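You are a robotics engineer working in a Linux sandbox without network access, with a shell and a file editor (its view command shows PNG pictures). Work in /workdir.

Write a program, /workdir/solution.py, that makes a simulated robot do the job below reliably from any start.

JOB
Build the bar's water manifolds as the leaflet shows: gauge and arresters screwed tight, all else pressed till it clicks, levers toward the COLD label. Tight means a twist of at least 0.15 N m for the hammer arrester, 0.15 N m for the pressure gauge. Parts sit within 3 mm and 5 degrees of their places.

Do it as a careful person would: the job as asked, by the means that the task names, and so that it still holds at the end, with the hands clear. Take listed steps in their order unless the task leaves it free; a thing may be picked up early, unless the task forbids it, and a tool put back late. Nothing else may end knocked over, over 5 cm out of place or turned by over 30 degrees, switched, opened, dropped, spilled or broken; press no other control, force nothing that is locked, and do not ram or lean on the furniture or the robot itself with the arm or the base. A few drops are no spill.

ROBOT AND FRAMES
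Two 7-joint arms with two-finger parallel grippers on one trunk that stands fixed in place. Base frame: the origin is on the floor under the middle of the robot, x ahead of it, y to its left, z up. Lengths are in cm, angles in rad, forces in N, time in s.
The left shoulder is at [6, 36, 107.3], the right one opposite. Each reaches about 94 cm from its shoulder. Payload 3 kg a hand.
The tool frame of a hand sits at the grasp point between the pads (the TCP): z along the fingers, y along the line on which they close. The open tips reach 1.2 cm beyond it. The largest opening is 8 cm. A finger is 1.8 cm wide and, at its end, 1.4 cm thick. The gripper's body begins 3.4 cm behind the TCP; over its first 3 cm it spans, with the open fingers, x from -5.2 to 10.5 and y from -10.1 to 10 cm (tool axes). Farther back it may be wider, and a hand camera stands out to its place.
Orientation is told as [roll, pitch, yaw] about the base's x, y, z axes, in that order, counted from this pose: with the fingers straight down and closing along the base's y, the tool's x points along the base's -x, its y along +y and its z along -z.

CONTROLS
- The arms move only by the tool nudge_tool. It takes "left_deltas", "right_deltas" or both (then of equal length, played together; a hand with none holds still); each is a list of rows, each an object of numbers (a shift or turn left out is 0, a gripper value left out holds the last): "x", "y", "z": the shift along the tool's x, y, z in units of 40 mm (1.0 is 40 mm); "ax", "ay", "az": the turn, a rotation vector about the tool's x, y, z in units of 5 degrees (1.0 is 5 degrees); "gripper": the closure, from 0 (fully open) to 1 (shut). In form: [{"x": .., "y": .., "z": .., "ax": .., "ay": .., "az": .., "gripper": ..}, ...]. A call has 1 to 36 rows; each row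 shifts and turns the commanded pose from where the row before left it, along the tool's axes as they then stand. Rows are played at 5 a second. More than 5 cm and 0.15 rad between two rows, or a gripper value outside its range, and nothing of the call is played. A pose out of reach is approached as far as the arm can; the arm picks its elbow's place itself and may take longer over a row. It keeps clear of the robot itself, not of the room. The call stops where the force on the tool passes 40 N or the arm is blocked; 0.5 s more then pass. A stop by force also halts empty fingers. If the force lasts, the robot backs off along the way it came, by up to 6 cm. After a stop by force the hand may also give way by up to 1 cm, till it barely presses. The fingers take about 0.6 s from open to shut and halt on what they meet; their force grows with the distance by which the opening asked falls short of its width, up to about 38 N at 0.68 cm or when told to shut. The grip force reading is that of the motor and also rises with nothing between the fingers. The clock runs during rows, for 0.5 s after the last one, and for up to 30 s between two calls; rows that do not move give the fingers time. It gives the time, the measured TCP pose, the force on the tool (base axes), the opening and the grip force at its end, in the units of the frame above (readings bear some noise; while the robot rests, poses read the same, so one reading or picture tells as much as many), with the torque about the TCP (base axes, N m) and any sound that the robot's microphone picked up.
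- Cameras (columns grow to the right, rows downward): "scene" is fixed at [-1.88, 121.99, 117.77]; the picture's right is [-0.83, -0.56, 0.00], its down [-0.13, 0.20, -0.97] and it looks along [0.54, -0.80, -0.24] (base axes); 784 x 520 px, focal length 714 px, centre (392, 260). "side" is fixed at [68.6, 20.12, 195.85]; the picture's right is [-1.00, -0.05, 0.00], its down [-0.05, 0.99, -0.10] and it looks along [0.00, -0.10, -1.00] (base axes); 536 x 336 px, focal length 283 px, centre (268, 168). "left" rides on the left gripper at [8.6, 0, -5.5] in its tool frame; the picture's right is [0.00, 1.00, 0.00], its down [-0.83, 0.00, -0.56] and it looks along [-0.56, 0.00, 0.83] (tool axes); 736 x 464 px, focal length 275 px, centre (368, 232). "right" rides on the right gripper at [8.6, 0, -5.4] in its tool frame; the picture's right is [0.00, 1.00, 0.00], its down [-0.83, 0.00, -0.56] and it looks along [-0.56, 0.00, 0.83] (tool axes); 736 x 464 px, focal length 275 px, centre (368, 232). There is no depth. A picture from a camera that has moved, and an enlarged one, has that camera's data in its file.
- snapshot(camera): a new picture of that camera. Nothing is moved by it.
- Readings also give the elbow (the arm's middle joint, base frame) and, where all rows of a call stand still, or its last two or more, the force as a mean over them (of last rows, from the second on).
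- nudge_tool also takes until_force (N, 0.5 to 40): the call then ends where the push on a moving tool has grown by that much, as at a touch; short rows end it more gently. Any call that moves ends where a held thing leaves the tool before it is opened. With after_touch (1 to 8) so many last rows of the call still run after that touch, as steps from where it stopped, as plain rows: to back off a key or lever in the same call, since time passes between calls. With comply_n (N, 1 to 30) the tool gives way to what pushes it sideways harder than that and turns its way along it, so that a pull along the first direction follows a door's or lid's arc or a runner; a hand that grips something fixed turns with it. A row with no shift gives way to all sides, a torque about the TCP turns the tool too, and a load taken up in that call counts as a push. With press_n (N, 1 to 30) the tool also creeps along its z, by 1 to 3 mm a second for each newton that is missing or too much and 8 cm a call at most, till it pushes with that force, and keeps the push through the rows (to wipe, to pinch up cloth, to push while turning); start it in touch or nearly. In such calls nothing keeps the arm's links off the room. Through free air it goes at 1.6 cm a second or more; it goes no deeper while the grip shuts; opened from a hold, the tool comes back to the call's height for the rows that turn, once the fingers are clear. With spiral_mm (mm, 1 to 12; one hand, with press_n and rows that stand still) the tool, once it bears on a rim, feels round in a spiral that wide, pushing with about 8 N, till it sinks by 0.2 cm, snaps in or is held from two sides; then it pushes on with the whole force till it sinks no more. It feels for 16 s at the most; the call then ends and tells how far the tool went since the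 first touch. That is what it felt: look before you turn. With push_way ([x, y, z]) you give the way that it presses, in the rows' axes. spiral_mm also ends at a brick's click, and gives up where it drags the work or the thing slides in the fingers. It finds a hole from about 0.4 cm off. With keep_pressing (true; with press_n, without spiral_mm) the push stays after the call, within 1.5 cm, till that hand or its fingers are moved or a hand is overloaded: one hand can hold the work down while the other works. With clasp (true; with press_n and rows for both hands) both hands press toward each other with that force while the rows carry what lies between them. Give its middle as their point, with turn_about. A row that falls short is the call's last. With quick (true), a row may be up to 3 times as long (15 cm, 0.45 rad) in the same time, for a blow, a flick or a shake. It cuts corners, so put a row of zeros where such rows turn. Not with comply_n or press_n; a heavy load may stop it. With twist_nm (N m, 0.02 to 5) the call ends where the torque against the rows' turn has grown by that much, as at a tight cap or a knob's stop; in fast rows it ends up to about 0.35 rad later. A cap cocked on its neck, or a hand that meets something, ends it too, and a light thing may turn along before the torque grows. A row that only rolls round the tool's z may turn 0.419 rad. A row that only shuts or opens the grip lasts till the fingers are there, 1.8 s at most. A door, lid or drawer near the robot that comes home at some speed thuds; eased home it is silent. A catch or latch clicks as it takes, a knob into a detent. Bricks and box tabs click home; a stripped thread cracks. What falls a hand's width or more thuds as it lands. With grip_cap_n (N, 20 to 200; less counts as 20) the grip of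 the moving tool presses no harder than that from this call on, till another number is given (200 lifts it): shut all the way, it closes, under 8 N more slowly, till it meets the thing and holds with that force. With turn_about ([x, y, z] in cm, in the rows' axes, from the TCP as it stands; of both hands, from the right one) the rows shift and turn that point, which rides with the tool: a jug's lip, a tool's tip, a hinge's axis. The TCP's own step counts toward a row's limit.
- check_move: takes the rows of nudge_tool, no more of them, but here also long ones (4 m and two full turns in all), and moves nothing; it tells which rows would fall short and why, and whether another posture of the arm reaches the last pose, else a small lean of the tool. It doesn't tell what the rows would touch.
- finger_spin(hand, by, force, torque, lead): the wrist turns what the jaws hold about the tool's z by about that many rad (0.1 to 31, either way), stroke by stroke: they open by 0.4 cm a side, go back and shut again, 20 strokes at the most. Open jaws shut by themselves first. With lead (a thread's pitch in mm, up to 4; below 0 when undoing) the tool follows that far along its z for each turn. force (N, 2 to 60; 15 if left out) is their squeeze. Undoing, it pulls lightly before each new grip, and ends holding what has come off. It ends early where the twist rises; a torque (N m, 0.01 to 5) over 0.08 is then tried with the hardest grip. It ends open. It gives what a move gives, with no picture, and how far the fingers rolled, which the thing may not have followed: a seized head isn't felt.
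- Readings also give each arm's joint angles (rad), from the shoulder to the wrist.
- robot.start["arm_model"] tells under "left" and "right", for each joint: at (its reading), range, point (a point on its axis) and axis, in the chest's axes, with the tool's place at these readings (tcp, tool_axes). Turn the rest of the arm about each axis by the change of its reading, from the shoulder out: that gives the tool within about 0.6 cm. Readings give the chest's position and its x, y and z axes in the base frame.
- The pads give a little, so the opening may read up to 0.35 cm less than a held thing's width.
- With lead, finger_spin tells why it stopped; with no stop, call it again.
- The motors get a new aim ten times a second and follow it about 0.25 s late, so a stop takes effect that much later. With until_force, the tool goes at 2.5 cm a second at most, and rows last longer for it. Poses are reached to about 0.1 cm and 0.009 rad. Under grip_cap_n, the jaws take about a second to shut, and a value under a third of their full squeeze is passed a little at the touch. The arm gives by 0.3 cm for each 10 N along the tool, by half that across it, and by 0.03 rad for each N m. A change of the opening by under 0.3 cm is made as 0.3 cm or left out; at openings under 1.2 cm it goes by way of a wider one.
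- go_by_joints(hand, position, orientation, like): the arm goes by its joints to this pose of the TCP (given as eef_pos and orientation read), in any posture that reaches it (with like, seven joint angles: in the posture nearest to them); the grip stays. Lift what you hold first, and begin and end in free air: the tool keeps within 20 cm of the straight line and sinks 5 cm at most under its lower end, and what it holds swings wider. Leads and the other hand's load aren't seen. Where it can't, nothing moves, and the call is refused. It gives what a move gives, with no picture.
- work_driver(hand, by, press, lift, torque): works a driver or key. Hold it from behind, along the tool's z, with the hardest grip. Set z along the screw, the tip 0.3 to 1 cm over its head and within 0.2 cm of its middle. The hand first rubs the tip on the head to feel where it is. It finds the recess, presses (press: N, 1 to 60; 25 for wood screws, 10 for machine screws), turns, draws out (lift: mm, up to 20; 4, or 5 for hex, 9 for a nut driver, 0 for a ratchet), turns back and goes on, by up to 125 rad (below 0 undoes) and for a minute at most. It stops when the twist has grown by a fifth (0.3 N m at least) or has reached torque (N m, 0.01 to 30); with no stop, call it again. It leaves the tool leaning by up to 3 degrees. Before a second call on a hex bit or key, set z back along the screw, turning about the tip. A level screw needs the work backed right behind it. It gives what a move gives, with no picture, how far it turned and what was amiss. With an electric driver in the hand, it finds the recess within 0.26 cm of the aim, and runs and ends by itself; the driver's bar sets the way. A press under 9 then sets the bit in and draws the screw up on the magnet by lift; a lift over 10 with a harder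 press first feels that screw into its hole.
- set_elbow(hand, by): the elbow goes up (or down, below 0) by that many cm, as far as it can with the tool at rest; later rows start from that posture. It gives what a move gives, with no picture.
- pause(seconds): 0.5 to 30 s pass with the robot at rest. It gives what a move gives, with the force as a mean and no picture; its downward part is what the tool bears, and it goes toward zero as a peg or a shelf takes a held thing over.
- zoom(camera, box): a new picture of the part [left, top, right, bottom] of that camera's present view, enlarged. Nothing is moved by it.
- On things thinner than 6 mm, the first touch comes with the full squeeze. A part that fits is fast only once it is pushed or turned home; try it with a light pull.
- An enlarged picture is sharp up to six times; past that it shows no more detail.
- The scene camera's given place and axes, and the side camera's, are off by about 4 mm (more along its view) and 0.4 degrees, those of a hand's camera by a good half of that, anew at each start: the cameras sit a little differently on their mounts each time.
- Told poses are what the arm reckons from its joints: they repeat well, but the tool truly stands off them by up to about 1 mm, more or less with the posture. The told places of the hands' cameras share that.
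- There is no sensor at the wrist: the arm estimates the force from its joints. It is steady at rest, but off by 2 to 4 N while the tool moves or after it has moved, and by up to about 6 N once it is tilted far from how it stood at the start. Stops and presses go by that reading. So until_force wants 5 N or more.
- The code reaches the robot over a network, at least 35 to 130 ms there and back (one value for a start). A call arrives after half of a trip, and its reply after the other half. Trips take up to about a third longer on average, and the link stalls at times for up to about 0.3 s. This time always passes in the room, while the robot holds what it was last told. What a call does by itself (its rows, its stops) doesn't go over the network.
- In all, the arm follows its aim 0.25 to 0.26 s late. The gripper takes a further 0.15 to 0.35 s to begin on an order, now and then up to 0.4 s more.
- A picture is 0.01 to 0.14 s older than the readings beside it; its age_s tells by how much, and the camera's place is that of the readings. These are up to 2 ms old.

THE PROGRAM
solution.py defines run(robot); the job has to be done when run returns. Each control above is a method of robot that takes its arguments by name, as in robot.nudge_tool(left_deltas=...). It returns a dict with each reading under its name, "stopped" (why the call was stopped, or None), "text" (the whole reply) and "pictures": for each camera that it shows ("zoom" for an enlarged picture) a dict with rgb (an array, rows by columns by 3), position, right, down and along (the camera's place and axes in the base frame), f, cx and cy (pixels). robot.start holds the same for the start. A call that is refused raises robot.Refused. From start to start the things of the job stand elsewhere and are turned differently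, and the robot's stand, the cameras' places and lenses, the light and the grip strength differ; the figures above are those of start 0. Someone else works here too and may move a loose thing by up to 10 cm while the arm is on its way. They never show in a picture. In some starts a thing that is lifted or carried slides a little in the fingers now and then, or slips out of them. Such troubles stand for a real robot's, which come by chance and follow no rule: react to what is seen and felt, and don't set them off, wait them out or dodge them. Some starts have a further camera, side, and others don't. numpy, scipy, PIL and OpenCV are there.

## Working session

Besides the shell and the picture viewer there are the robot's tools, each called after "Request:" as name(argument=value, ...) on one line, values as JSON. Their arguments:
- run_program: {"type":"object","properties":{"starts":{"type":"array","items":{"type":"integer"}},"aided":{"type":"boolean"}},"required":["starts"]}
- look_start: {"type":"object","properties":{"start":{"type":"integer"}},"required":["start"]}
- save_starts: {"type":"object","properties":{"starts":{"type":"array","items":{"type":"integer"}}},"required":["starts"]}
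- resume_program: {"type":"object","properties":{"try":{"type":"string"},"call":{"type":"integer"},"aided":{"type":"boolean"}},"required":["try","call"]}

Start 0 reads:
clock: 0.0
left_eef_pos: [50.85, 28.31, 106.93]
left_orientation: [0.0, 0.0, 0.0]
left_force: [0.0, 0.0, 0.0]
left_torque: [0.0, 0.0, 0.0]
left_width: 8.0
left_gripper_force: 0.1
left_joint angles: [0.066, -0.274, 0.098, 2.374, 0.03, 1.042, 0.145]
left_elbow: [5.28, 35.21, 139.89]
right_eef_pos: [52.95, -24.19, 106.01]
right_orientation: [0.0, 0.0, 0.0]
right_force: [0.0, 0.0, 0.0]
right_torque: [0.0, 0.0, 0.0]
right_width: 8.0
right_gripper_force: 0.0
right_joint angles: [0.15, -0.176, 0.094, 2.299, 0.019, 1.018, 0.232]
right_elbow: [8.41, -34.91, 139.89]
chest position: [-0.0, -0.01, 107.29]
chest axes: [[1.0, 0.0, 0.0], [0.0, 1.0, 0.0], [0.0, 0.0, 1.0]]
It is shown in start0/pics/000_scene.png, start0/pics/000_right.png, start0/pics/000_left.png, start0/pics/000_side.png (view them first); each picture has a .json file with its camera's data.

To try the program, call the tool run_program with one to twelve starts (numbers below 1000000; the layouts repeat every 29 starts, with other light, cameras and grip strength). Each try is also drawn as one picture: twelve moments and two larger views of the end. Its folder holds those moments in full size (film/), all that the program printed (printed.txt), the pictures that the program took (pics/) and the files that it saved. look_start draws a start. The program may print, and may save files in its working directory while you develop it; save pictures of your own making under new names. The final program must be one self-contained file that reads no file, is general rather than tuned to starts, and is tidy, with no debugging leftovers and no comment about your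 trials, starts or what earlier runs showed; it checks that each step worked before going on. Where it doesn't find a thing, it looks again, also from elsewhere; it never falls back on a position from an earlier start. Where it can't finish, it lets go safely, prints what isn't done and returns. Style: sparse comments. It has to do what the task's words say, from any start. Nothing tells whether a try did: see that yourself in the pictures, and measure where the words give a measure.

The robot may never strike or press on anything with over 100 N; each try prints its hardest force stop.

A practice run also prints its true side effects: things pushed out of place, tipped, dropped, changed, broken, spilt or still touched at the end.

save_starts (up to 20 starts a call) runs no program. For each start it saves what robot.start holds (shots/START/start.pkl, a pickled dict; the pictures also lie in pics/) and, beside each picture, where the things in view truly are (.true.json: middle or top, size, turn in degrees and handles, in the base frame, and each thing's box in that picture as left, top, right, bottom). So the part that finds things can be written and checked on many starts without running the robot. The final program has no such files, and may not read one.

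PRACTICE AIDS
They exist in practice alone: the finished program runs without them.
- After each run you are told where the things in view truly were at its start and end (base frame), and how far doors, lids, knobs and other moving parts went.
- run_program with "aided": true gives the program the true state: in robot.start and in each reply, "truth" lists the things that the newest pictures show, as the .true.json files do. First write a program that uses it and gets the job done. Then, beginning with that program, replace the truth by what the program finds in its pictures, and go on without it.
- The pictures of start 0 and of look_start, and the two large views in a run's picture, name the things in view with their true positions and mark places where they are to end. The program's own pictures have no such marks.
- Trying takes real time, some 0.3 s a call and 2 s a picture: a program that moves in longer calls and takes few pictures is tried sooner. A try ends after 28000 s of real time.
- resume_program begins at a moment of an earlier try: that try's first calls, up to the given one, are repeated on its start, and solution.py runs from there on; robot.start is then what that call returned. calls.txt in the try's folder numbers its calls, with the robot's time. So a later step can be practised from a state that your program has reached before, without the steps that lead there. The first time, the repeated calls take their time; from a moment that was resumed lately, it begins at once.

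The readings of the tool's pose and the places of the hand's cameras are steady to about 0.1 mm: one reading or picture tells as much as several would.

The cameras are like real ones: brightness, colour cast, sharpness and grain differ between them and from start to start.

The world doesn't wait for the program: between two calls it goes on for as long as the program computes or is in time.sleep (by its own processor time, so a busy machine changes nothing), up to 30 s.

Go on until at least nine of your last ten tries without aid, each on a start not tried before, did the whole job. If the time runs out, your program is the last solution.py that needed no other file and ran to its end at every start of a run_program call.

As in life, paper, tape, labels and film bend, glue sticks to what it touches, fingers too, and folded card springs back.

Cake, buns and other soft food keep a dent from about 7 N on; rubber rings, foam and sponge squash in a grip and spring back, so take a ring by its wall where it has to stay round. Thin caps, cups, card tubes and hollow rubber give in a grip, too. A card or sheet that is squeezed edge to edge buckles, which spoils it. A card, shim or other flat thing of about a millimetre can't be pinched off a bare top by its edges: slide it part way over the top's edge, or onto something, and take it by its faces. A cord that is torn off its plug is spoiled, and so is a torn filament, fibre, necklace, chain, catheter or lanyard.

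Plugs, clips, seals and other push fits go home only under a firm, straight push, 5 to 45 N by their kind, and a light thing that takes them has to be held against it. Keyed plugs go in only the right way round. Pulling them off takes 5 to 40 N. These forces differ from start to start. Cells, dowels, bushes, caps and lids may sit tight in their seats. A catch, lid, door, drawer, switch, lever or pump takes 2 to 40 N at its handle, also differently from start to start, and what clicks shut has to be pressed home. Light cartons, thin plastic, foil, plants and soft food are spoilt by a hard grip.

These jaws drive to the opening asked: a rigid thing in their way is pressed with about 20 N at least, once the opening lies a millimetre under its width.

```bash
cd /workdir; ls -laR . | head -50; cat start0/pics/*.json; nproc; free -g; python3 -V; python3 -c "import cv2, scipy, numpy; print(cv2.__version__, scipy.__version__, numpy.__version__)"
```

```text
.:
total 16
drwxr-xr-x  4 agent agent 4096 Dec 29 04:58 .
drwxr-xr-x 22 root  root  4096 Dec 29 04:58 ..
drwxr-xr-x  2 agent agent 4096 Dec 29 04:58 pics
drwxr-xr-x  3 agent agent 4096 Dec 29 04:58 start0

./pics:
total 8
drwxr-xr-x 2 agent agent 4096 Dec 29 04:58 .
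drwxr-xr-x 4 agent agent 4096 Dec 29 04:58 ..

./start0:
total 12
drwxr-xr-x 3 agent agent 4096 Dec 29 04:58 .
drwxr-xr-x 4 agent agent 4096 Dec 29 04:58 ..
drwxr-xr-x 2 agent agent 4096 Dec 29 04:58 pics

./start0/pics:
total 1700
drwxr-xr-x 2 agent agent   4096 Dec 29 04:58 .
drwxr-xr-x 3 agent agent   4096 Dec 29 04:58 ..
-rw-r--r-- 1 agent agent    192 Jan  1  1970 000_left.json
-rw-r--r-- 1 agent agent 443035 Jan  1  1970 000_left.png
-rw-r--r-- 1 agent agent    195 Jan  1  1970 000_right.json
-rw-r--r-- 1 agent agent 431444 Jan  1  1970 000_right.png
-rw-r--r-- 1 agent agent    198 Jan  1  1970 000_scene.json
-rw-r--r-- 1 agent agent 551241 Jan  1  1970 000_scene.png
-rw-r--r-- 1 agent agent    196 Jan  1  1970 000_side.json
-rw-r--r-- 1 agent agent 281144 Jan  1  1970 000_side.png
{"position": [42.22, 28.3, 112.37], "right": [0.0008, 1.0, -0.0003], "down": [0.827, -0.0005, 0.5621], "along": [0.5621, -0.0007, -0.827], "f": 274.8, "cx": 368.0, "cy": 232.0, "age_s": 0.019}{"position": [44.31, -24.1, 111.52], "right": [-0.0003, 1.0, -0.0006], "down": [0.8263, 0.0006, 0.5632], "along": [0.5632, -0.0004, -0.8263], "f": 274.8, "cx": 368.0, "cy": 232.0, "age_s": 0.019}{"position": [-1.88, 121.99, 117.77], "right": [-0.8284, -0.5602, 0.0], "down": [-0.1334, 0.1972, -0.9713], "along": [0.5441, -0.8045, -0.2381], "f": 714.3, "cx": 392.0, "cy": 260.0, "age_s": 0.049}{"position": [68.6, 20.12, 195.85], "right": [-0.9988, -0.0489, 0.0], "down": [-0.0487, 0.9942, -0.0963], "along": [0.0047, -0.0962, -0.9954], "f": 283.1, "cx": 268.0, "cy": 168.0, "age_s": 0.058}2
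               total        used        free      shared  buff/cache   available
Mem:               3           0           3           0           0           3
Swap:              0           0           0
Python 3.13.15
4.12.0 1.16.1 2.3.5
```

View /workdir/start0/pics/000_scene.png

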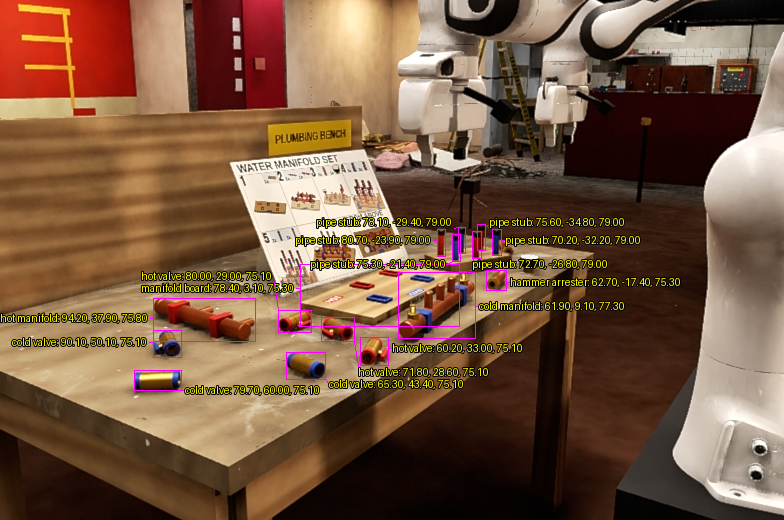

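View /workdir/start0/pics/000_right.png

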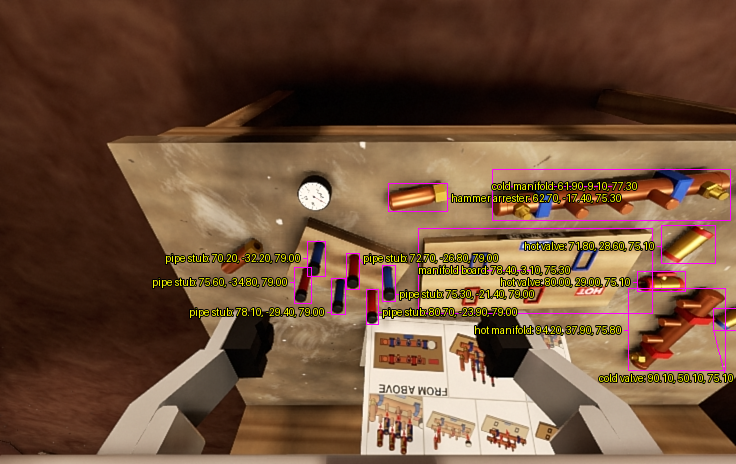

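View /workdir/start0/pics/000_left.png

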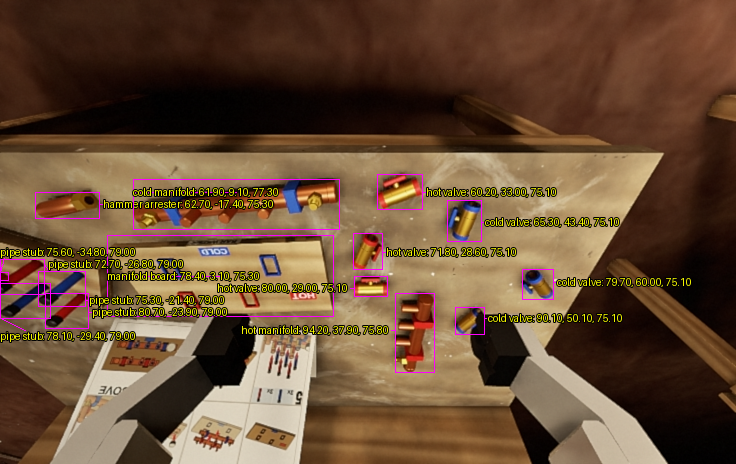

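View /workdir/start0/pics/000_side.png

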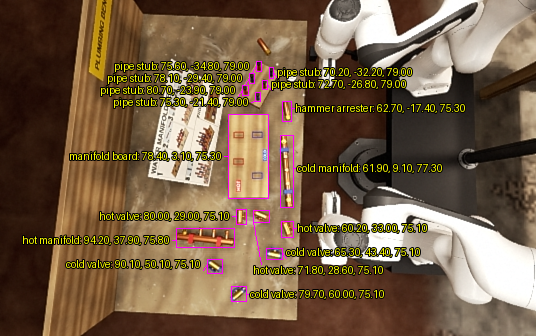

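Request:
save_starts(starts=[0,1,2,3,4,5,6,7,8,9,10,11,12,13,14,15,16,17,18,19])

```text
shots/0: start.pkl, pics/000_scene.true.json, pics/000_right.true.json, pics/000_left.true.json, pics/000_side.true.json
shots/1: start.pkl, pics/000_scene.true.json, pics/000_right.true.json, pics/000_left.true.json, pics/000_side.true.json
shots/2: start.pkl, pics/000_scene.true.json, pics/000_right.true.json, pics/000_left.true.json, pics/000_side.true.json
shots/3: start.pkl, pics/000_scene.true.json, pics/000_right.true.json, pics/000_left.true.json, pics/000_side.true.json
shots/4: start.pkl, pics/000_scene.true.json, pics/000_right.true.json, pics/000_left.true.json, pics/000_side.true.json
shots/5: start.pkl, pics/000_scene.true.json, pics/000_right.true.json, pics/000_left.true.json, pics/000_side.true.json
shots/6: start.pkl, pics/000_scene.true.json, pics/000_right.true.json, pics/000_left.true.json, pics/000_side.true.json
shots/7: start.pkl, pics/000_scene.true.json, pics/000_right.true.json, pics/000_left.true.json, pics/000_side.true.json
shots/8: start.pkl, pics/000_scene.true.json, pics/000_right.true.json, pics/000_left.true.json, pics/000_side.true.json
shots/9: start.pkl, pics/000_scene.true.json, pics/000_right.true.json, pics/000_left.true.json, pics/000_side.true.json
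shots/10: start.pkl, pics/000_scene.true.json, pics/000_right.true.json, pics/000_left.true.json, pics/000_side.true.json
shots/11: start.pkl, pics/000_scene.true.json, pics/000_right.true.json, pics/000_left.true.json, pics/000_side.true.json
shots/12: start.pkl, pics/000_scene.true.json, pics/000_right.true.json, pics/000_left.true.json, pics/000_side.true.json
shots/13: start.pkl, pics/000_scene.true.json, pics/000_right.true.json, pics/000_left.true.json, pics/000_side.true.json
shots/14: start.pkl, pics/000_scene.true.json, pics/000_right.true.json, pics/000_left.true.json, pics/000_side.true.json
shots/15: start.pkl, pics/000_scene.true.json, pics/000_right.true.json, pics/000_left.true.json, pics/000_side.true.json
shots/16: start.pkl, pics/000_scene.true.json, pics/000_right.true.json, pics/000_left.true.json, pics/000_side.true.json
shots/17: start.pkl, pics/000_scene.true.json, pics/000_right.true.json, pics/000_left.true.json, pics/000_side.true.json
shots/18: start.pkl, pics/000_scene.true.json, pics/000_right.true.json, pics/000_left.true.json, pics/000_side.true.json
shots/19: start.pkl, pics/000_scene.true.json, pics/000_right.true.json, pics/000_left.true.json, pics/000_side.true.json
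```

Request:
save_starts(starts=[20,21,22,23,24,25,26,27,28])

```text
shots/20: start.pkl, pics/000_scene.true.json, pics/000_right.true.json, pics/000_left.true.json, pics/000_side.true.json
shots/21: start.pkl, pics/000_scene.true.json, pics/000_right.true.json, pics/000_left.true.json, pics/000_side.true.json
shots/22: start.pkl, pics/000_scene.true.json, pics/000_right.true.json, pics/000_left.true.json, pics/000_side.true.json
shots/23: start.pkl, pics/000_scene.true.json, pics/000_right.true.json, pics/000_left.true.json, pics/000_side.true.json
shots/24: start.pkl, pics/000_scene.true.json, pics/000_right.true.json, pics/000_left.true.json, pics/000_side.true.json
shots/25: start.pkl, pics/000_scene.true.json, pics/000_right.true.json, pics/000_left.true.json, pics/000_side.true.json
shots/26: start.pkl, pics/000_scene.true.json, pics/000_right.true.json, pics/000_left.true.json, pics/000_side.true.json
shots/27: start.pkl, pics/000_scene.true.json, pics/000_right.true.json, pics/000_left.true.json, pics/000_side.true.json
shots/28: start.pkl, pics/000_scene.true.json, pics/000_right.true.json, pics/000_left.true.json, pics/000_side.true.json
```

```bash
cd /workdir; ls -R shots/0; for c in scene right left side; do echo == $c; cat shots/0/pics/000_$c.true.json; echo; done; python3 -c "
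import pickle
s=pickle.load(open('shots/0/start.pkl','rb'))
for k,v in s.items():
    if k=='pictures':
        for c,p in v.items(): print(c,{a:(b if a!='rgb' else b.shape) for a,b in p.items()})
    else: print(k,':',v)
"
```

```text
shots/0:
pics
start.pkl

shots/0/pics:
000_left.json
000_left.png
000_left.true.json
000_right.json
000_right.png
000_right.true.json
000_scene.json
000_scene.png
000_scene.true.json
000_side.json
000_side.png
000_side.true.json
== scene
{"time_s": 0.0, "things": [{"name": "manifold board", "centre": [78.4, 3.1, 75.3], "size": [36.0, 17.0, 2.5], "yaw": -87.0, "tilt": 0, "foot_top_z": [74.0, 76.5], "box": [300, 264, 459, 326]}, {"name": "hot manifold", "centre": [94.2, 37.9, 75.8], "size": [23.5, 3.6, 6.6], "yaw": -3.0, "tilt": 90, "foot_top_z": [74.0, 77.6], "box": [153, 298, 255, 341]}, {"name": "hot valve", "centre": [60.2, 33.0, 75.1], "size": [2.5, 3.8, 6.1], "yaw": -156.0, "tilt": 90, "foot_top_z": [73.4, 76.8], "box": [360, 337, 388, 365]}, {"name": "pipe stub", "centre": [80.7, -23.9, 79.0], "size": [1.8, 1.8, 8.4], "yaw": -115.0, "tilt": 0, "foot_top_z": [74.8, 83.2], "box": [437, 229, 445, 256]}, {"name": "hot valve", "centre": [71.8, 28.6, 75.1], "size": [2.5, 3.8, 6.1], "yaw": 70.0, "tilt": 90, "foot_top_z": [73.4, 76.8], "box": [321, 317, 354, 341]}, {"name": "pipe stub", "centre": [72.7, -26.8, 79.0], "size": [1.8, 1.8, 8.4], "yaw": -115.0, "tilt": 0, "foot_top_z": [74.8, 83.2], "box": [472, 231, 481, 258]}, {"name": "hot valve", "centre": [80.0, 29.0, 75.1], "size": [2.5, 3.8, 6.1], "yaw": -178.0, "tilt": 90, "foot_top_z": [73.4, 76.8], "box": [278, 310, 311, 332]}, {"name": "pipe stub", "centre": [75.6, -34.8, 79.0], "size": [1.8, 1.8, 8.4], "yaw": -115.0, "tilt": 0, "foot_top_z": [74.8, 83.2], "box": [477, 224, 485, 250]},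 {"name": "hammer arrester", "centre": [62.7, -17.4, 75.3], "size": [2.6, 2.8, 8.2], "yaw": -77.0, "tilt": 90, "foot_top_z": [74.0, 76.6], "box": [486, 270, 506, 290]}, {"name": "cold manifold", "centre": [61.9, 9.1, 77.3], "size": [30.0, 3.6, 6.6], "yaw": 97.0, "tilt": 0, "foot_top_z": [74.0, 80.6], "box": [398, 272, 475, 338]}, {"name": "cold valve", "centre": [79.7, 60.0, 75.1], "size": [2.5, 3.8, 6.1], "yaw": -48.0, "tilt": 90, "foot_top_z": [73.4, 76.8], "box": [134, 370, 181, 390]}, {"name": "pipe stub", "centre": [75.3, -21.4, 79.0], "size": [1.8, 1.8, 8.4], "yaw": -115.0, "tilt": 0, "foot_top_z": [74.8, 83.2], "box": [452, 234, 460, 261]}, {"name": "cold valve", "centre": [65.3, 43.4, 75.1], "size": [2.5, 3.8, 6.1], "yaw": -98.0, "tilt": 90, "foot_top_z": [73.4, 76.8], "box": [286, 352, 325, 379]}, {"name": "pipe stub", "centre": [78.1, -29.4, 79.0], "size": [1.8, 1.8, 8.4], "yaw": -115.0, "tilt": 0, "foot_top_z": [74.8, 83.2], "box": [458, 227, 465, 253]}, {"name": "cold valve", "centre": [90.1, 50.1, 75.1], "size": [2.5, 3.8, 6.1], "yaw": 59.0, "tilt": 90, "foot_top_z": [73.4, 76.8], "box": [153, 330, 181, 357]}, {"name": "pipe stub", "centre": [70.2, -32.2, 79.0], "size": [1.8, 1.8, 8.4], "yaw": -115.0, "tilt": 0, "foot_top_z": [74.8, 83.2], "box": [492, 229, 501, 255]}]}
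== right
{"time_s": 0.0, "things": [{"name": "manifold board", "centre": [78.4, 3.1, 75.3], "size": [36.0, 17.0, 2.5], "yaw": -87.0, "tilt": 0, "foot_top_z": [74.0, 76.5], "box": [418, 228, 652, 313]}, {"name": "hot manifold", "centre": [94.2, 37.9, 75.8], "size": [23.5, 3.6, 6.6], "yaw": -3.0, "tilt": 90, "foot_top_z": [74.0, 77.6], "box": [628, 288, 725, 370]}, {"name": "hot valve", "centre": [60.2, 33.0, 75.1], "size": [2.5, 3.8, 6.1], "yaw": -156.0, "tilt": 90, "foot_top_z": [73.4, 76.8]}, {"name": "pipe stub", "centre": [80.7, -23.9, 79.0], "size": [1.8, 1.8, 8.4], "yaw": -115.0, "tilt": 0, "foot_top_z": [74.8, 83.2], "box": [366, 289, 378, 324]}, {"name": "hot valve", "centre": [71.8, 28.6, 75.1], "size": [2.5, 3.8, 6.1], "yaw": 70.0, "tilt": 90, "foot_top_z": [73.4, 76.8], "box": [661, 225, 715, 263]}, {"name": "pipe stub", "centre": [72.7, -26.8, 79.0], "size": [1.8, 1.8, 8.4], "yaw": -115.0, "tilt": 0, "foot_top_z": [74.8, 83.2], "box": [346, 253, 359, 289]}, {"name": "hot valve", "centre": [80.0, 29.0, 75.1], "size": [2.5, 3.8, 6.1], "yaw": -178.0, "tilt": 90, "foot_top_z": [73.4, 76.8], "box": [637, 271, 685, 291]}, {"name": "pipe stub", "centre": [75.6, -34.8, 79.0], "size": [1.8, 1.8, 8.4], "yaw": -115.0, "tilt": 0, "foot_top_z": [74.8, 83.2], "box": [294, 267, 311, 303]}, {"name": "hammer arrester", "centre": [62.7, -17.4, 75.3], "size": [2.6, 2.8, 8.2], "yaw": -77.0, "tilt": 90, "foot_top_z": [74.0, 76.6], "box": [388, 183, 447, 211]}, {"name": "cold manifold", "centre": [61.9, 9.1, 77.3], "size": [30.0, 3.6, 6.6], "yaw": 97.0, "tilt": 0, "foot_top_z": [74.0, 80.6], "box": [492, 169, 730, 220]}, {"name": "cold valve", "centre": [79.7, 60.0, 75.1], "size": [2.5, 3.8, 6.1], "yaw": -48.0, "tilt": 90, "foot_top_z": [73.4, 76.8]}, {"name": "pipe stub", "centre":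 [75.3, -21.4, 79.0], "size": [1.8, 1.8, 8.4], "yaw": -115.0, "tilt": 0, "foot_top_z": [74.8, 83.2], "box": [382, 265, 395, 301]}, {"name": "cold valve", "centre": [65.3, 43.4, 75.1], "size": [2.5, 3.8, 6.1], "yaw": -98.0, "tilt": 90, "foot_top_z": [73.4, 76.8]}, {"name": "pipe stub", "centre": [78.1, -29.4, 79.0], "size": [1.8, 1.8, 8.4], "yaw": -115.0, "tilt": 0, "foot_top_z": [74.8, 83.2], "box": [331, 278, 345, 314]}, {"name": "cold valve", "centre": [90.1, 50.1, 75.1], "size": [2.5, 3.8, 6.1], "yaw": 59.0, "tilt": 90, "foot_top_z": [73.4, 76.8], "box": [713, 308, 736, 330]}, {"name": "pipe stub", "centre": [70.2, -32.2, 79.0], "size": [1.8, 1.8, 8.4], "yaw": -115.0, "tilt": 0, "foot_top_z": [74.8, 83.2], "box": [307, 241, 325, 276]}]}
== left
{"time_s": 0.0, "things": [{"name": "manifold board", "centre": [78.4, 3.1, 75.3], "size": [36.0, 17.0, 2.5], "yaw": -87.0, "tilt": 0, "foot_top_z": [74.0, 76.5], "box": [107, 235, 333, 316]}, {"name": "hot manifold", "centre": [94.2, 37.9, 75.8], "size": [23.5, 3.6, 6.6], "yaw": -3.0, "tilt": 90, "foot_top_z": [74.0, 77.6], "box": [395, 293, 434, 372]}, {"name": "hot valve", "centre": [60.2, 33.0, 75.1], "size": [2.5, 3.8, 6.1], "yaw": -156.0, "tilt": 90, "foot_top_z": [73.4, 76.8], "box": [377, 174, 422, 209]}, {"name": "pipe stub", "centre": [80.7, -23.9, 79.0], "size": [1.8, 1.8, 8.4], "yaw": -115.0, "tilt": 0, "foot_top_z": [74.8, 83.2], "box": [45, 293, 88, 328]}, {"name": "hot valve", "centre": [71.8, 28.6, 75.1], "size": [2.5, 3.8, 6.1], "yaw": 70.0, "tilt": 90, "foot_top_z": [73.4, 76.8], "box": [353, 233, 382, 269]}, {"name": "pipe stub", "centre": [72.7, -26.8, 79.0], "size": [1.8, 1.8, 8.4], "yaw": -115.0, "tilt": 0, "foot_top_z": [74.8, 83.2], "box": [0, 259, 44, 294]}, {"name": "hot valve", "centre": [80.0, 29.0,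 75.1], "size": [2.5, 3.8, 6.1], "yaw": -178.0, "tilt": 90, "foot_top_z": [73.4, 76.8], "box": [354, 276, 387, 296]}, {"name": "pipe stub", "centre": [75.6, -34.8, 79.0], "size": [1.8, 1.8, 8.4], "yaw": -115.0, "tilt": 0, "foot_top_z": [74.8, 83.2], "box": [0, 272, 8, 280]}, {"name": "hammer arrester", "centre": [62.7, -17.4, 75.3], "size": [2.6, 2.8, 8.2], "yaw": -77.0, "tilt": 90, "foot_top_z": [74.0, 76.6], "box": [35, 192, 99, 218]}, {"name": "cold manifold", "centre": [61.9, 9.1, 77.3], "size": [30.0, 3.6, 6.6], "yaw": 97.0, "tilt": 0, "foot_top_z": [74.0, 80.6], "box": [133, 179, 339, 229]}, {"name": "cold valve", "centre": [79.7, 60.0, 75.1], "size": [2.5, 3.8, 6.1], "yaw": -48.0, "tilt": 90, "foot_top_z": [73.4, 76.8], "box": [522, 269, 553, 299]}, {"name": "pipe stub", "centre": [75.3, -21.4, 79.0], "size": [1.8, 1.8, 8.4], "yaw": -115.0, "tilt": 0, "foot_top_z": [74.8, 83.2], "box": [38, 271, 85, 306]}, {"name": "cold valve", "centre": [65.3, 43.4, 75.1], "size": [2.5, 3.8, 6.1], "yaw": -98.0, "tilt": 90, "foot_top_z": [73.4, 76.8], "box": [447, 200, 481, 241]}, {"name": "pipe stub", "centre": [78.1, -29.4, 79.0], "size": [1.8, 1.8, 8.4], "yaw": -115.0, "tilt": 0, "foot_top_z": [74.8, 83.2], "box": [0, 283, 50, 318]}, {"name": "cold valve", "centre": [90.1, 50.1, 75.1], "size": [2.5, 3.8, 6.1], "yaw": 59.0, "tilt": 90, "foot_top_z": [73.4, 76.8], "box": [455, 307, 484, 334]}, {"name": "pipe stub", "centre": [70.2, -32.2, 79.0], "size": [1.8, 1.8, 8.4], "yaw": -115.0, "tilt": 0, "foot_top_z": [74.8, 83.2]}]}
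== side
{"time_s": 0.0, "things": [{"name": "manifold board", "centre": [78.4, 3.1, 75.3], "size": [36.0, 17.0, 2.5], "yaw": -87.0, "tilt": 0, "foot_top_z": [74.0, 76.5], "box": [228, 114, 268, 198]}, {"name": "hot manifold", "centre": [94.2, 37.9, 75.8], "size": [23.5, 3.6, 6.6], "yaw": -3.0, "tilt": 90, "foot_top_z": [74.0, 77.6], "box": [176, 228, 234, 247]}, {"name": "hot valve", "centre": [60.2, 33.0, 75.1], "size": [2.5, 3.8, 6.1], "yaw": -156.0, "tilt": 90, "foot_top_z": [73.4, 76.8], "box": [281, 221, 293, 237]}, {"name": "pipe stub", "centre": [80.7, -23.9, 79.0], "size": [1.8, 1.8, 8.4], "yaw": -115.0, "tilt": 0, "foot_top_z": [74.8, 83.2], "box": [242, 85, 248, 95]}, {"name": "hot valve", "centre": [71.8, 28.6, 75.1], "size": [2.5, 3.8, 6.1], "yaw": 70.0, "tilt": 90, "foot_top_z": [73.4, 76.8], "box": [253, 210, 269, 222]}, {"name": "pipe stub", "centre": [72.7, -26.8, 79.0], "size": [1.8, 1.8, 8.4], "yaw": -115.0, "tilt": 0, "foot_top_z": [74.8, 83.2], "box": [262, 80, 267, 89]}, {"name": "hot valve", "centre": [80.0, 29.0, 75.1], "size": [2.5, 3.8, 6.1], "yaw": -178.0, "tilt": 90, "foot_top_z": [73.4, 76.8], "box": [236, 209, 246, 224]}, {"name": "pipe stub", "centre": [75.6, -34.8, 79.0], "size": [1.8, 1.8, 8.4], "yaw": -115.0, "tilt": 0, "foot_top_z": [74.8, 83.2], "box": [256, 61, 261, 71]}, {"name": "hammer arrester", "centre": [62.7, -17.4, 75.3], "size": [2.6, 2.8, 8.2], "yaw": -77.0, "tilt": 90, "foot_top_z": [74.0, 76.6], "box": [282, 101, 291, 121]}, {"name": "cold manifold", "centre": [61.9, 9.1, 77.3], "size": [30.0, 3.6, 6.6], "yaw": 97.0, "tilt": 0, "foot_top_z": [74.0, 80.6], "box": [280, 135, 293, 207]}, {"name": "cold valve", "centre": [79.7, 60.0, 75.1], "size": [2.5, 3.8, 6.1], "yaw": -48.0, "tilt": 90, "foot_top_z": [73.4, 76.8], "box": [231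, 286, 246, 301]}, {"name": "pipe stub", "centre": [75.3, -21.4, 79.0], "size": [1.8, 1.8, 8.4], "yaw": -115.0, "tilt": 0, "foot_top_z": [74.8, 83.2], "box": [255, 92, 260, 101]}, {"name": "cold valve", "centre": [65.3, 43.4, 75.1], "size": [2.5, 3.8, 6.1], "yaw": -98.0, "tilt": 90, "foot_top_z": [73.4, 76.8], "box": [266, 248, 282, 259]}, {"name": "pipe stub", "centre": [78.1, -29.4, 79.0], "size": [1.8, 1.8, 8.4], "yaw": -115.0, "tilt": 0, "foot_top_z": [74.8, 83.2], "box": [249, 73, 254, 83]}, {"name": "cold valve", "centre": [90.1, 50.1, 75.1], "size": [2.5, 3.8, 6.1], "yaw": 59.0, "tilt": 90, "foot_top_z": [73.4, 76.8], "box": [207, 259, 222, 273]}, {"name": "pipe stub", "centre": [70.2, -32.2, 79.0], "size": [1.8, 1.8, 8.4], "yaw": -115.0, "tilt": 0, "foot_top_z": [74.8, 83.2], "box": [269, 67, 273, 78]}]}
stopped : None
text : clock: 0.0
left_eef_pos: [50.85, 28.31, 106.93]
left_orientation: [0.0, 0.0, 0.0]
left_force: [0.0, 0.0, 0.0]
left_torque: [0.0, 0.0, 0.0]
left_width: 8.0
left_gripper_force: 0.1
left_joint angles: [0.066, -0.274, 0.098, 2.374, 0.03, 1.042, 0.145]
left_elbow: [5.28, 35.21, 139.89]
right_eef_pos: [52.95, -24.19, 106.01]
right_orientation: [0.0, 0.0, 0.0]
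right_force: [0.0, 0.0, 0.0]
right_torque: [0.0, 0.0, 0.0]
right_width: 8.0
right_gripper_force: 0.0
right_joint angles: [0.15, -0.176, 0.094, 2.299, 0.019, 1.018, 0.232]
right_elbow: [8.41, -34.91, 139.89]
chest position: [-0.0, -0.01, 107.29]
chest axes: [[1.0, 0.0, 0.0], [0.0, 1.0, 0.0], [0.0, 0.0, 1.0]]
clock : 0.0
left_eef_pos : [50.85, 28.31, 106.93]
left_orientation : [0.0, 0.0, 0.0]
left_force : [0.0, 0.0, 0.0]
left_torque : [0.0, 0.0, 0.0]
left_width : 8.0
left_gripper_force : 0.1
left_joint angles : [0.066, -0.274, 0.098, 2.374, 0.03, 1.042, 0.145]
left_elbow : [5.28, 35.21, 139.89]
right_eef_pos : [52.95, -24.19, 106.01]
right_orientation : [0.0, 0.0, 0.0]
right_force : [0.0, 0.0, 0.0]
right_torque : [0.0, 0.0, 0.0]
right_width : 8.0
right_gripper_force : 0.0
right_joint angles : [0.15, -0.176, 0.094, 2.299, 0.019, 1.018, 0.232]
right_elbow : [8.41, -34.91, 139.89]
chest position : [-0.0, -0.01, 107.29]
chest axes : [[1.0, 0.0, 0.0], [0.0, 1.0, 0.0], [0.0, 0.0, 1.0]]
scene {'position': array([ -1.88, 121.99, 117.77]), 'right': array([-0.8284, -0.5602,  0.    ]), 'down': array([-0.1334,  0.1972, -0.9713]), 'along': array([ 0.5441, -0.8045, -0.2381]), 'f': 714.3, 'cx': 392.0, 'cy': 260.0, 'age_s': 0.049, 'rgb': (520, 784, 3)}
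right {'position': array([ 44.31, -24.1 , 111.52]), 'right': array([-3.e-04,  1.e+00, -6.e-04]), 'down': array([8.263e-01, 6.000e-04, 5.632e-01]), 'along': array([ 5.632e-01, -4.000e-04, -8.263e-01]), 'f': 274.8, 'cx': 368.0, 'cy': 232.0, 'age_s': 0.019, 'rgb': (464, 736, 3)}
left {'position': array([ 42.22,  28.3 , 112.37]), 'right': array([ 8.e-04,  1.e+00, -3.e-04]), 'down': array([ 8.270e-01, -5.000e-04,  5.621e-01]), 'along': array([ 5.621e-01, -7.000e-04, -8.270e-01]), 'f': 274.8, 'cx': 368.0, 'cy': 232.0, 'age_s': 0.019, 'rgb': (464, 736, 3)}
side {'position': array([ 68.6 ,  20.12, 195.85]), 'right': array([-0.9988, -0.0489,  0.    ]), 'down': array([-0.0487,  0.9942, -0.0963]), 'along': array([ 0.0047, -0.0962, -0.9954]), 'f': 283.1, 'cx': 268.0, 'cy': 168.0, 'age_s': 0.058, 'rgb': (336, 536, 3)}
arm_model : {'left': {'at': [0.06685, -0.27437, 0.09774, 2.374, 0.03054, 1.04161, 0.14504], 'range': [[-2.86234, 2.86234], [-1.72788, 1.72788], [-2.86234, 2.86234], [0.10472, 3.03687], [-2.86234, 2.86234], [-0.57596, 3.12414], [-3.64774, 2.07694]], 'point': [[6.0, 36.0, 0.0], [6.0, 36.0, 0.0], [-2.54, 36.57, 30.42], [5.29, 35.24, 32.64], [42.16, 29.58, 20.35], [42.16, 29.58, 20.35], [50.86, 28.31, 9.64]], 'axis': [[0.0, 0.0, -1.0], [0.0668, 0.9978, 0.0], [0.2703, -0.0181, -0.9626], [0.1603, 0.9867, 0.0265], [-0.8537, 0.1251, 0.5054], [0.1451, 0.9894, 0.0001], [0.0007, -0.0003, 1.0]], 'slides': [False, False, False, False, False, False, False], 'tcp': [50.85, 28.31, -0.36], 'tool_axes': [[-1.0, 0.0005, 0.0007], [0.0005, 1.0, 0.0003], [-0.0007, 0.0003, -1.0]]}, 'right': {'at': [0.14957, -0.17645, 0.09372, 2.2993, 0.0192, 1.01753, 0.23126], 'range': [[-2.86234, 2.86234], [-1.72788, 1.72788], [-2.86234, 2.86234], [0.10472, 3.03687], [-2.86234, 2.86234], [-0.57596, 3.12414],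 [-3.64774, 2.07694]], 'point': [[6.0, -36.0, 0.0], [6.0, -36.0, 0.0], [0.51, -36.83, 31.11], [8.4, -34.86, 32.55], [44.38, -26.2, 19.41], [44.38, -26.2, 19.41], [52.95, -24.18, 8.72]], 'axis': [[0.0, 0.0, 1.0], [-0.149, 0.9888, 0.0], [-0.1736, -0.0262, 0.9845], [-0.2395, 0.9708, -0.0164], [0.8283, 0.1955, -0.525], [-0.2297, 0.9733, -0.0001], [0.0006, 0.0001, -1.0]], 'slides': [False, False, False, False, False, False, False], 'tcp': [52.96, -24.18, -1.28], 'tool_axes': [[-1.0, -0.0005, -0.0006], [-0.0005, 1.0, 0.0001], [0.0006, 0.0001, -1.0]]}}
```

```bash
cd /workdir; cat > solution.py <<'E'
import numpy as np
def run(robot):
    print([m for m in dir(robot) if not m.startswith('_')])
    r=robot.zoom(camera='scene',box=[220,140,420,300])
    print(r['text'])
    print({k:(v if k!='rgb' else v.shape) for k,v in r['pictures']['zoom'].items()})
    robot.zoom(camera='scene',box=[225,145,335,225])
    robot.zoom(camera='scene',box=[300,145,410,225])
    robot.zoom(camera='scene',box=[250,215,360,295])
    robot.zoom(camera='scene',box=[320,195,430,275])
    robot.zoom(camera='right',box=[350,310,580,464])
    robot.zoom(camera='right',box=[200,160,460,330])
    robot.zoom(camera='left',box=[100,160,360,330])
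    robot.zoom(camera='left',box=[340,160,600,380])
    print(robot.start.get('truth'))
E
python3 - <<'E'
from PIL import Image
import glob
for part in range(2):
    W=Image.new('RGB',(536*4,336*4))
    for k,i in enumerate(range(part*16,min(29,part*16+16))):
        try: W.paste(Image.open(f'shots/{i}/pics/000_side.png'),((k%4)*536,(k//4)*336))
        except Exception as e: print(i,e)
    W.save(f'/tmp/side{part}.png')
E
```

```text
(no output)
```

Request:
run_program(starts=[0], aided=true)

```text
start 0: the program ran to its end; ended at 1 s after 9 calls; force stops 0; side effects: none; picture: runs/003_start0/film.png
truly, at the start (base frame, cm): manifold board middle [78.4, 3.1, 75.3], turned -87.0 degrees; hot manifold middle [94.2, 37.9, 75.8], turned -3.0 degrees; hot valve middle [60.2, 33.0, 75.1], turned -156.0 degrees; pipe stub middle [80.7, -23.9, 79.0], turned -115.0 degrees; hot valve middle [71.8, 28.6, 75.1], turned 70.0 degrees; pipe stub middle [72.7, -26.8, 79.0], turned -115.0 degrees; hot valve middle [80.0, 29.0, 75.1], turned -178.0 degrees; pipe stub middle [75.6, -34.8, 79.0], turned -115.0 degrees; hammer arrester middle [62.7, -17.4, 75.3], turned -77.0 degrees; cold manifold middle [61.9, 9.1, 77.3], turned 97.0 degrees; cold valve middle [79.7, 60.0, 75.1], turned -48.0 degrees; pipe stub middle [75.3, -21.4, 79.0], turned -115.0 degrees; cold valve middle [65.3, 43.4, 75.1], turned -98.0 degrees; pipe stub middle [78.1, -29.4, 79.0], turned -115.0 degrees; cold valve middle [90.1, 50.1, 75.1], turned 59.0 degrees; pipe stub middle [70.2, -32.2, 79.0], turned -115.0 degrees
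truly, at the end (base frame, cm): manifold board middle [78.4, 3.1, 75.3], turned -87.0 degrees; hot manifold middle [94.2, 37.9, 75.8], turned -3.0 degrees; hot valve middle [60.2, 33.0, 75.1], turned -156.0 degrees; pipe stub middle [80.7, -23.9, 79.0], turned -115.0 degrees; hot valve middle [71.8, 28.6, 75.1], turned 70.0 degrees; pipe stub middle [72.7, -26.8, 79.0], turned -115.0 degrees; hot valve middle [80.0, 29.0, 75.1], turned -178.0 degrees; pipe stub middle [75.6, -34.8, 79.0], turned -115.0 degrees; hammer arrester middle [62.7, -17.4, 75.3], turned -77.0 degrees; cold manifold middle [61.9, 9.1, 77.3], turned 97.0 degrees; cold valve middle [79.7, 60.0, 75.1], turned -48.0 degrees; pipe stub middle [75.3, -21.4, 79.0], turned -115.0 degrees; cold valve middle [65.3, 43.4, 75.1], turned -98.0 degrees; pipe stub middle [78.1, -29.4, 79.0], turned -115.0 degrees; cold valve middle [90.1, 50.1, 75.1], turned 59.0 degrees; pipe stub middle [70.2, -32.2, 79.0], turned -115.0 degrees
['Refused', 'start']
3.25 times; it has an f, cx and cy of its own
{'position': array([ -1.88, 121.99, 117.77]), 'right': array([-0.8284, -0.5602,  0.    ]), 'down': array([-0.1334,  0.1972, -0.9713]), 'along': array([ 0.5441, -0.8045, -0.2381]), 'f': 2321.6, 'cx': 626.0, 'cy': 390.0, 'age_s': 0.052, 'rgb': (520, 784, 3)}
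[{'name': 'manifold board', 'centre': [78.4, 3.1, 75.3], 'size': [36.0, 17.0, 2.5], 'yaw': -87.0, 'tilt': 0, 'foot_top_z': [74.0, 76.5]}, {'name': 'hot manifold', 'centre': [94.2, 37.9, 75.8], 'size': [23.5, 3.6, 6.6], 'yaw': -3.0, 'tilt': 90, 'foot_top_z': [74.0, 77.6]}, {'name': 'hot valve', 'centre': [60.2, 33.0, 75.1], 'size': [2.5, 3.8, 6.1], 'yaw': -156.0, 'tilt': 90, 'foot_top_z': [73.4, 76.8]}, {'name': 'pipe stub', 'centre': [80.7, -23.9, 79.0], 'size': [1.8, 1.8, 8.4], 'yaw': -115.0, 'tilt': 0, 'foot_top_z': [74.8, 83.2]}, {'name': 'hot valve', 'centre': [71.8, 28.6, 75.1], 'size': [2.5, 3.8, 6.1], 'yaw': 70.0, 'tilt': 90, 'foot_top_z': [73.4, 76.8]}, {'name': 'pipe stub', 'centre': [72.7, -26.8, 79.0], 'size': [1.8, 1.8, 8.4], 'yaw': -115.0, 'tilt': 0, 'foot_top_z': [74.8, 83.2]}, {'name': 'hot valve', 'centre': [80.0, 29.0, 75.1], 'size': [2.5, 3.8, 6.1], 'yaw': -178.0, 'tilt': 90, 'foot_top_z': [73.4, 76.8]}, {'name': 'pipe stub', 'centre': [75.6, -34.8, 79.0], 'size': [1.8, 1.8, 8.4], 'yaw': -115.0, 'tilt': 0, 'foot_top_z': [74.8, 83.2]}, {'name': 'hammer arrester', 'centre': [62.7, -17.4, 75.3], 'size': [2.6, 2.8, 8.2], 'yaw': -77.0, 'tilt': 90, 'foot_top_z': [74.0, 76.6]}, {'name': 'cold manifold', 'centre': [61.9, 9.1, 77.3], 'size': [30.0, 3.6, 6.6], 'yaw': 97.0, 'tilt': 0, 'foot_top_z': [74.0, 80.6]}, {'name': 'cold valve', 'centre': [79.7, 60.0, 75.1], 'size': [2.5, 3.8, 6.1], 'yaw': -48.0, 'tilt': 90, 'foot_top_z': [73.4, 76.8]}, {'name': 'pipe stub', 'centre': [75.3, -21.4, 79.0], 'size': [1.8, 1.8, 8.4], 'yaw': -115.0, 'tilt': 0, 'foot_top_z': [74.8, 83.2]}, {'name': 'cold valve', 'centre': [65.3, 43.4, 75.1], 'size': [2.5, 3.8, 6.1], 'yaw': -98.0, 'tilt': 90, 'foot_top_z': [73.4, 76.8]}, {'name': 'pipe stub', 'centre': [78.1, -29.4, 79.0], 'size':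 [1.8, 1.8, 8.4], 'yaw': -115.0, 'tilt': 0, 'foot_top_z': [74.8, 83.2]}, {'name': 'cold valve', 'centre': [90.1, 50.1, 75.1], 'size': [2.5, 3.8, 6.1], 'yaw': 59.0, 'tilt': 90, 'foot_top_z': [73.4, 76.8]}, {'name': 'pipe stub', 'centre': [70.2, -32.2, 79.0], 'size': [1.8, 1.8, 8.4], 'yaw': -115.0, 'tilt': 0, 'foot_top_z': [74.8, 83.2]}]
```

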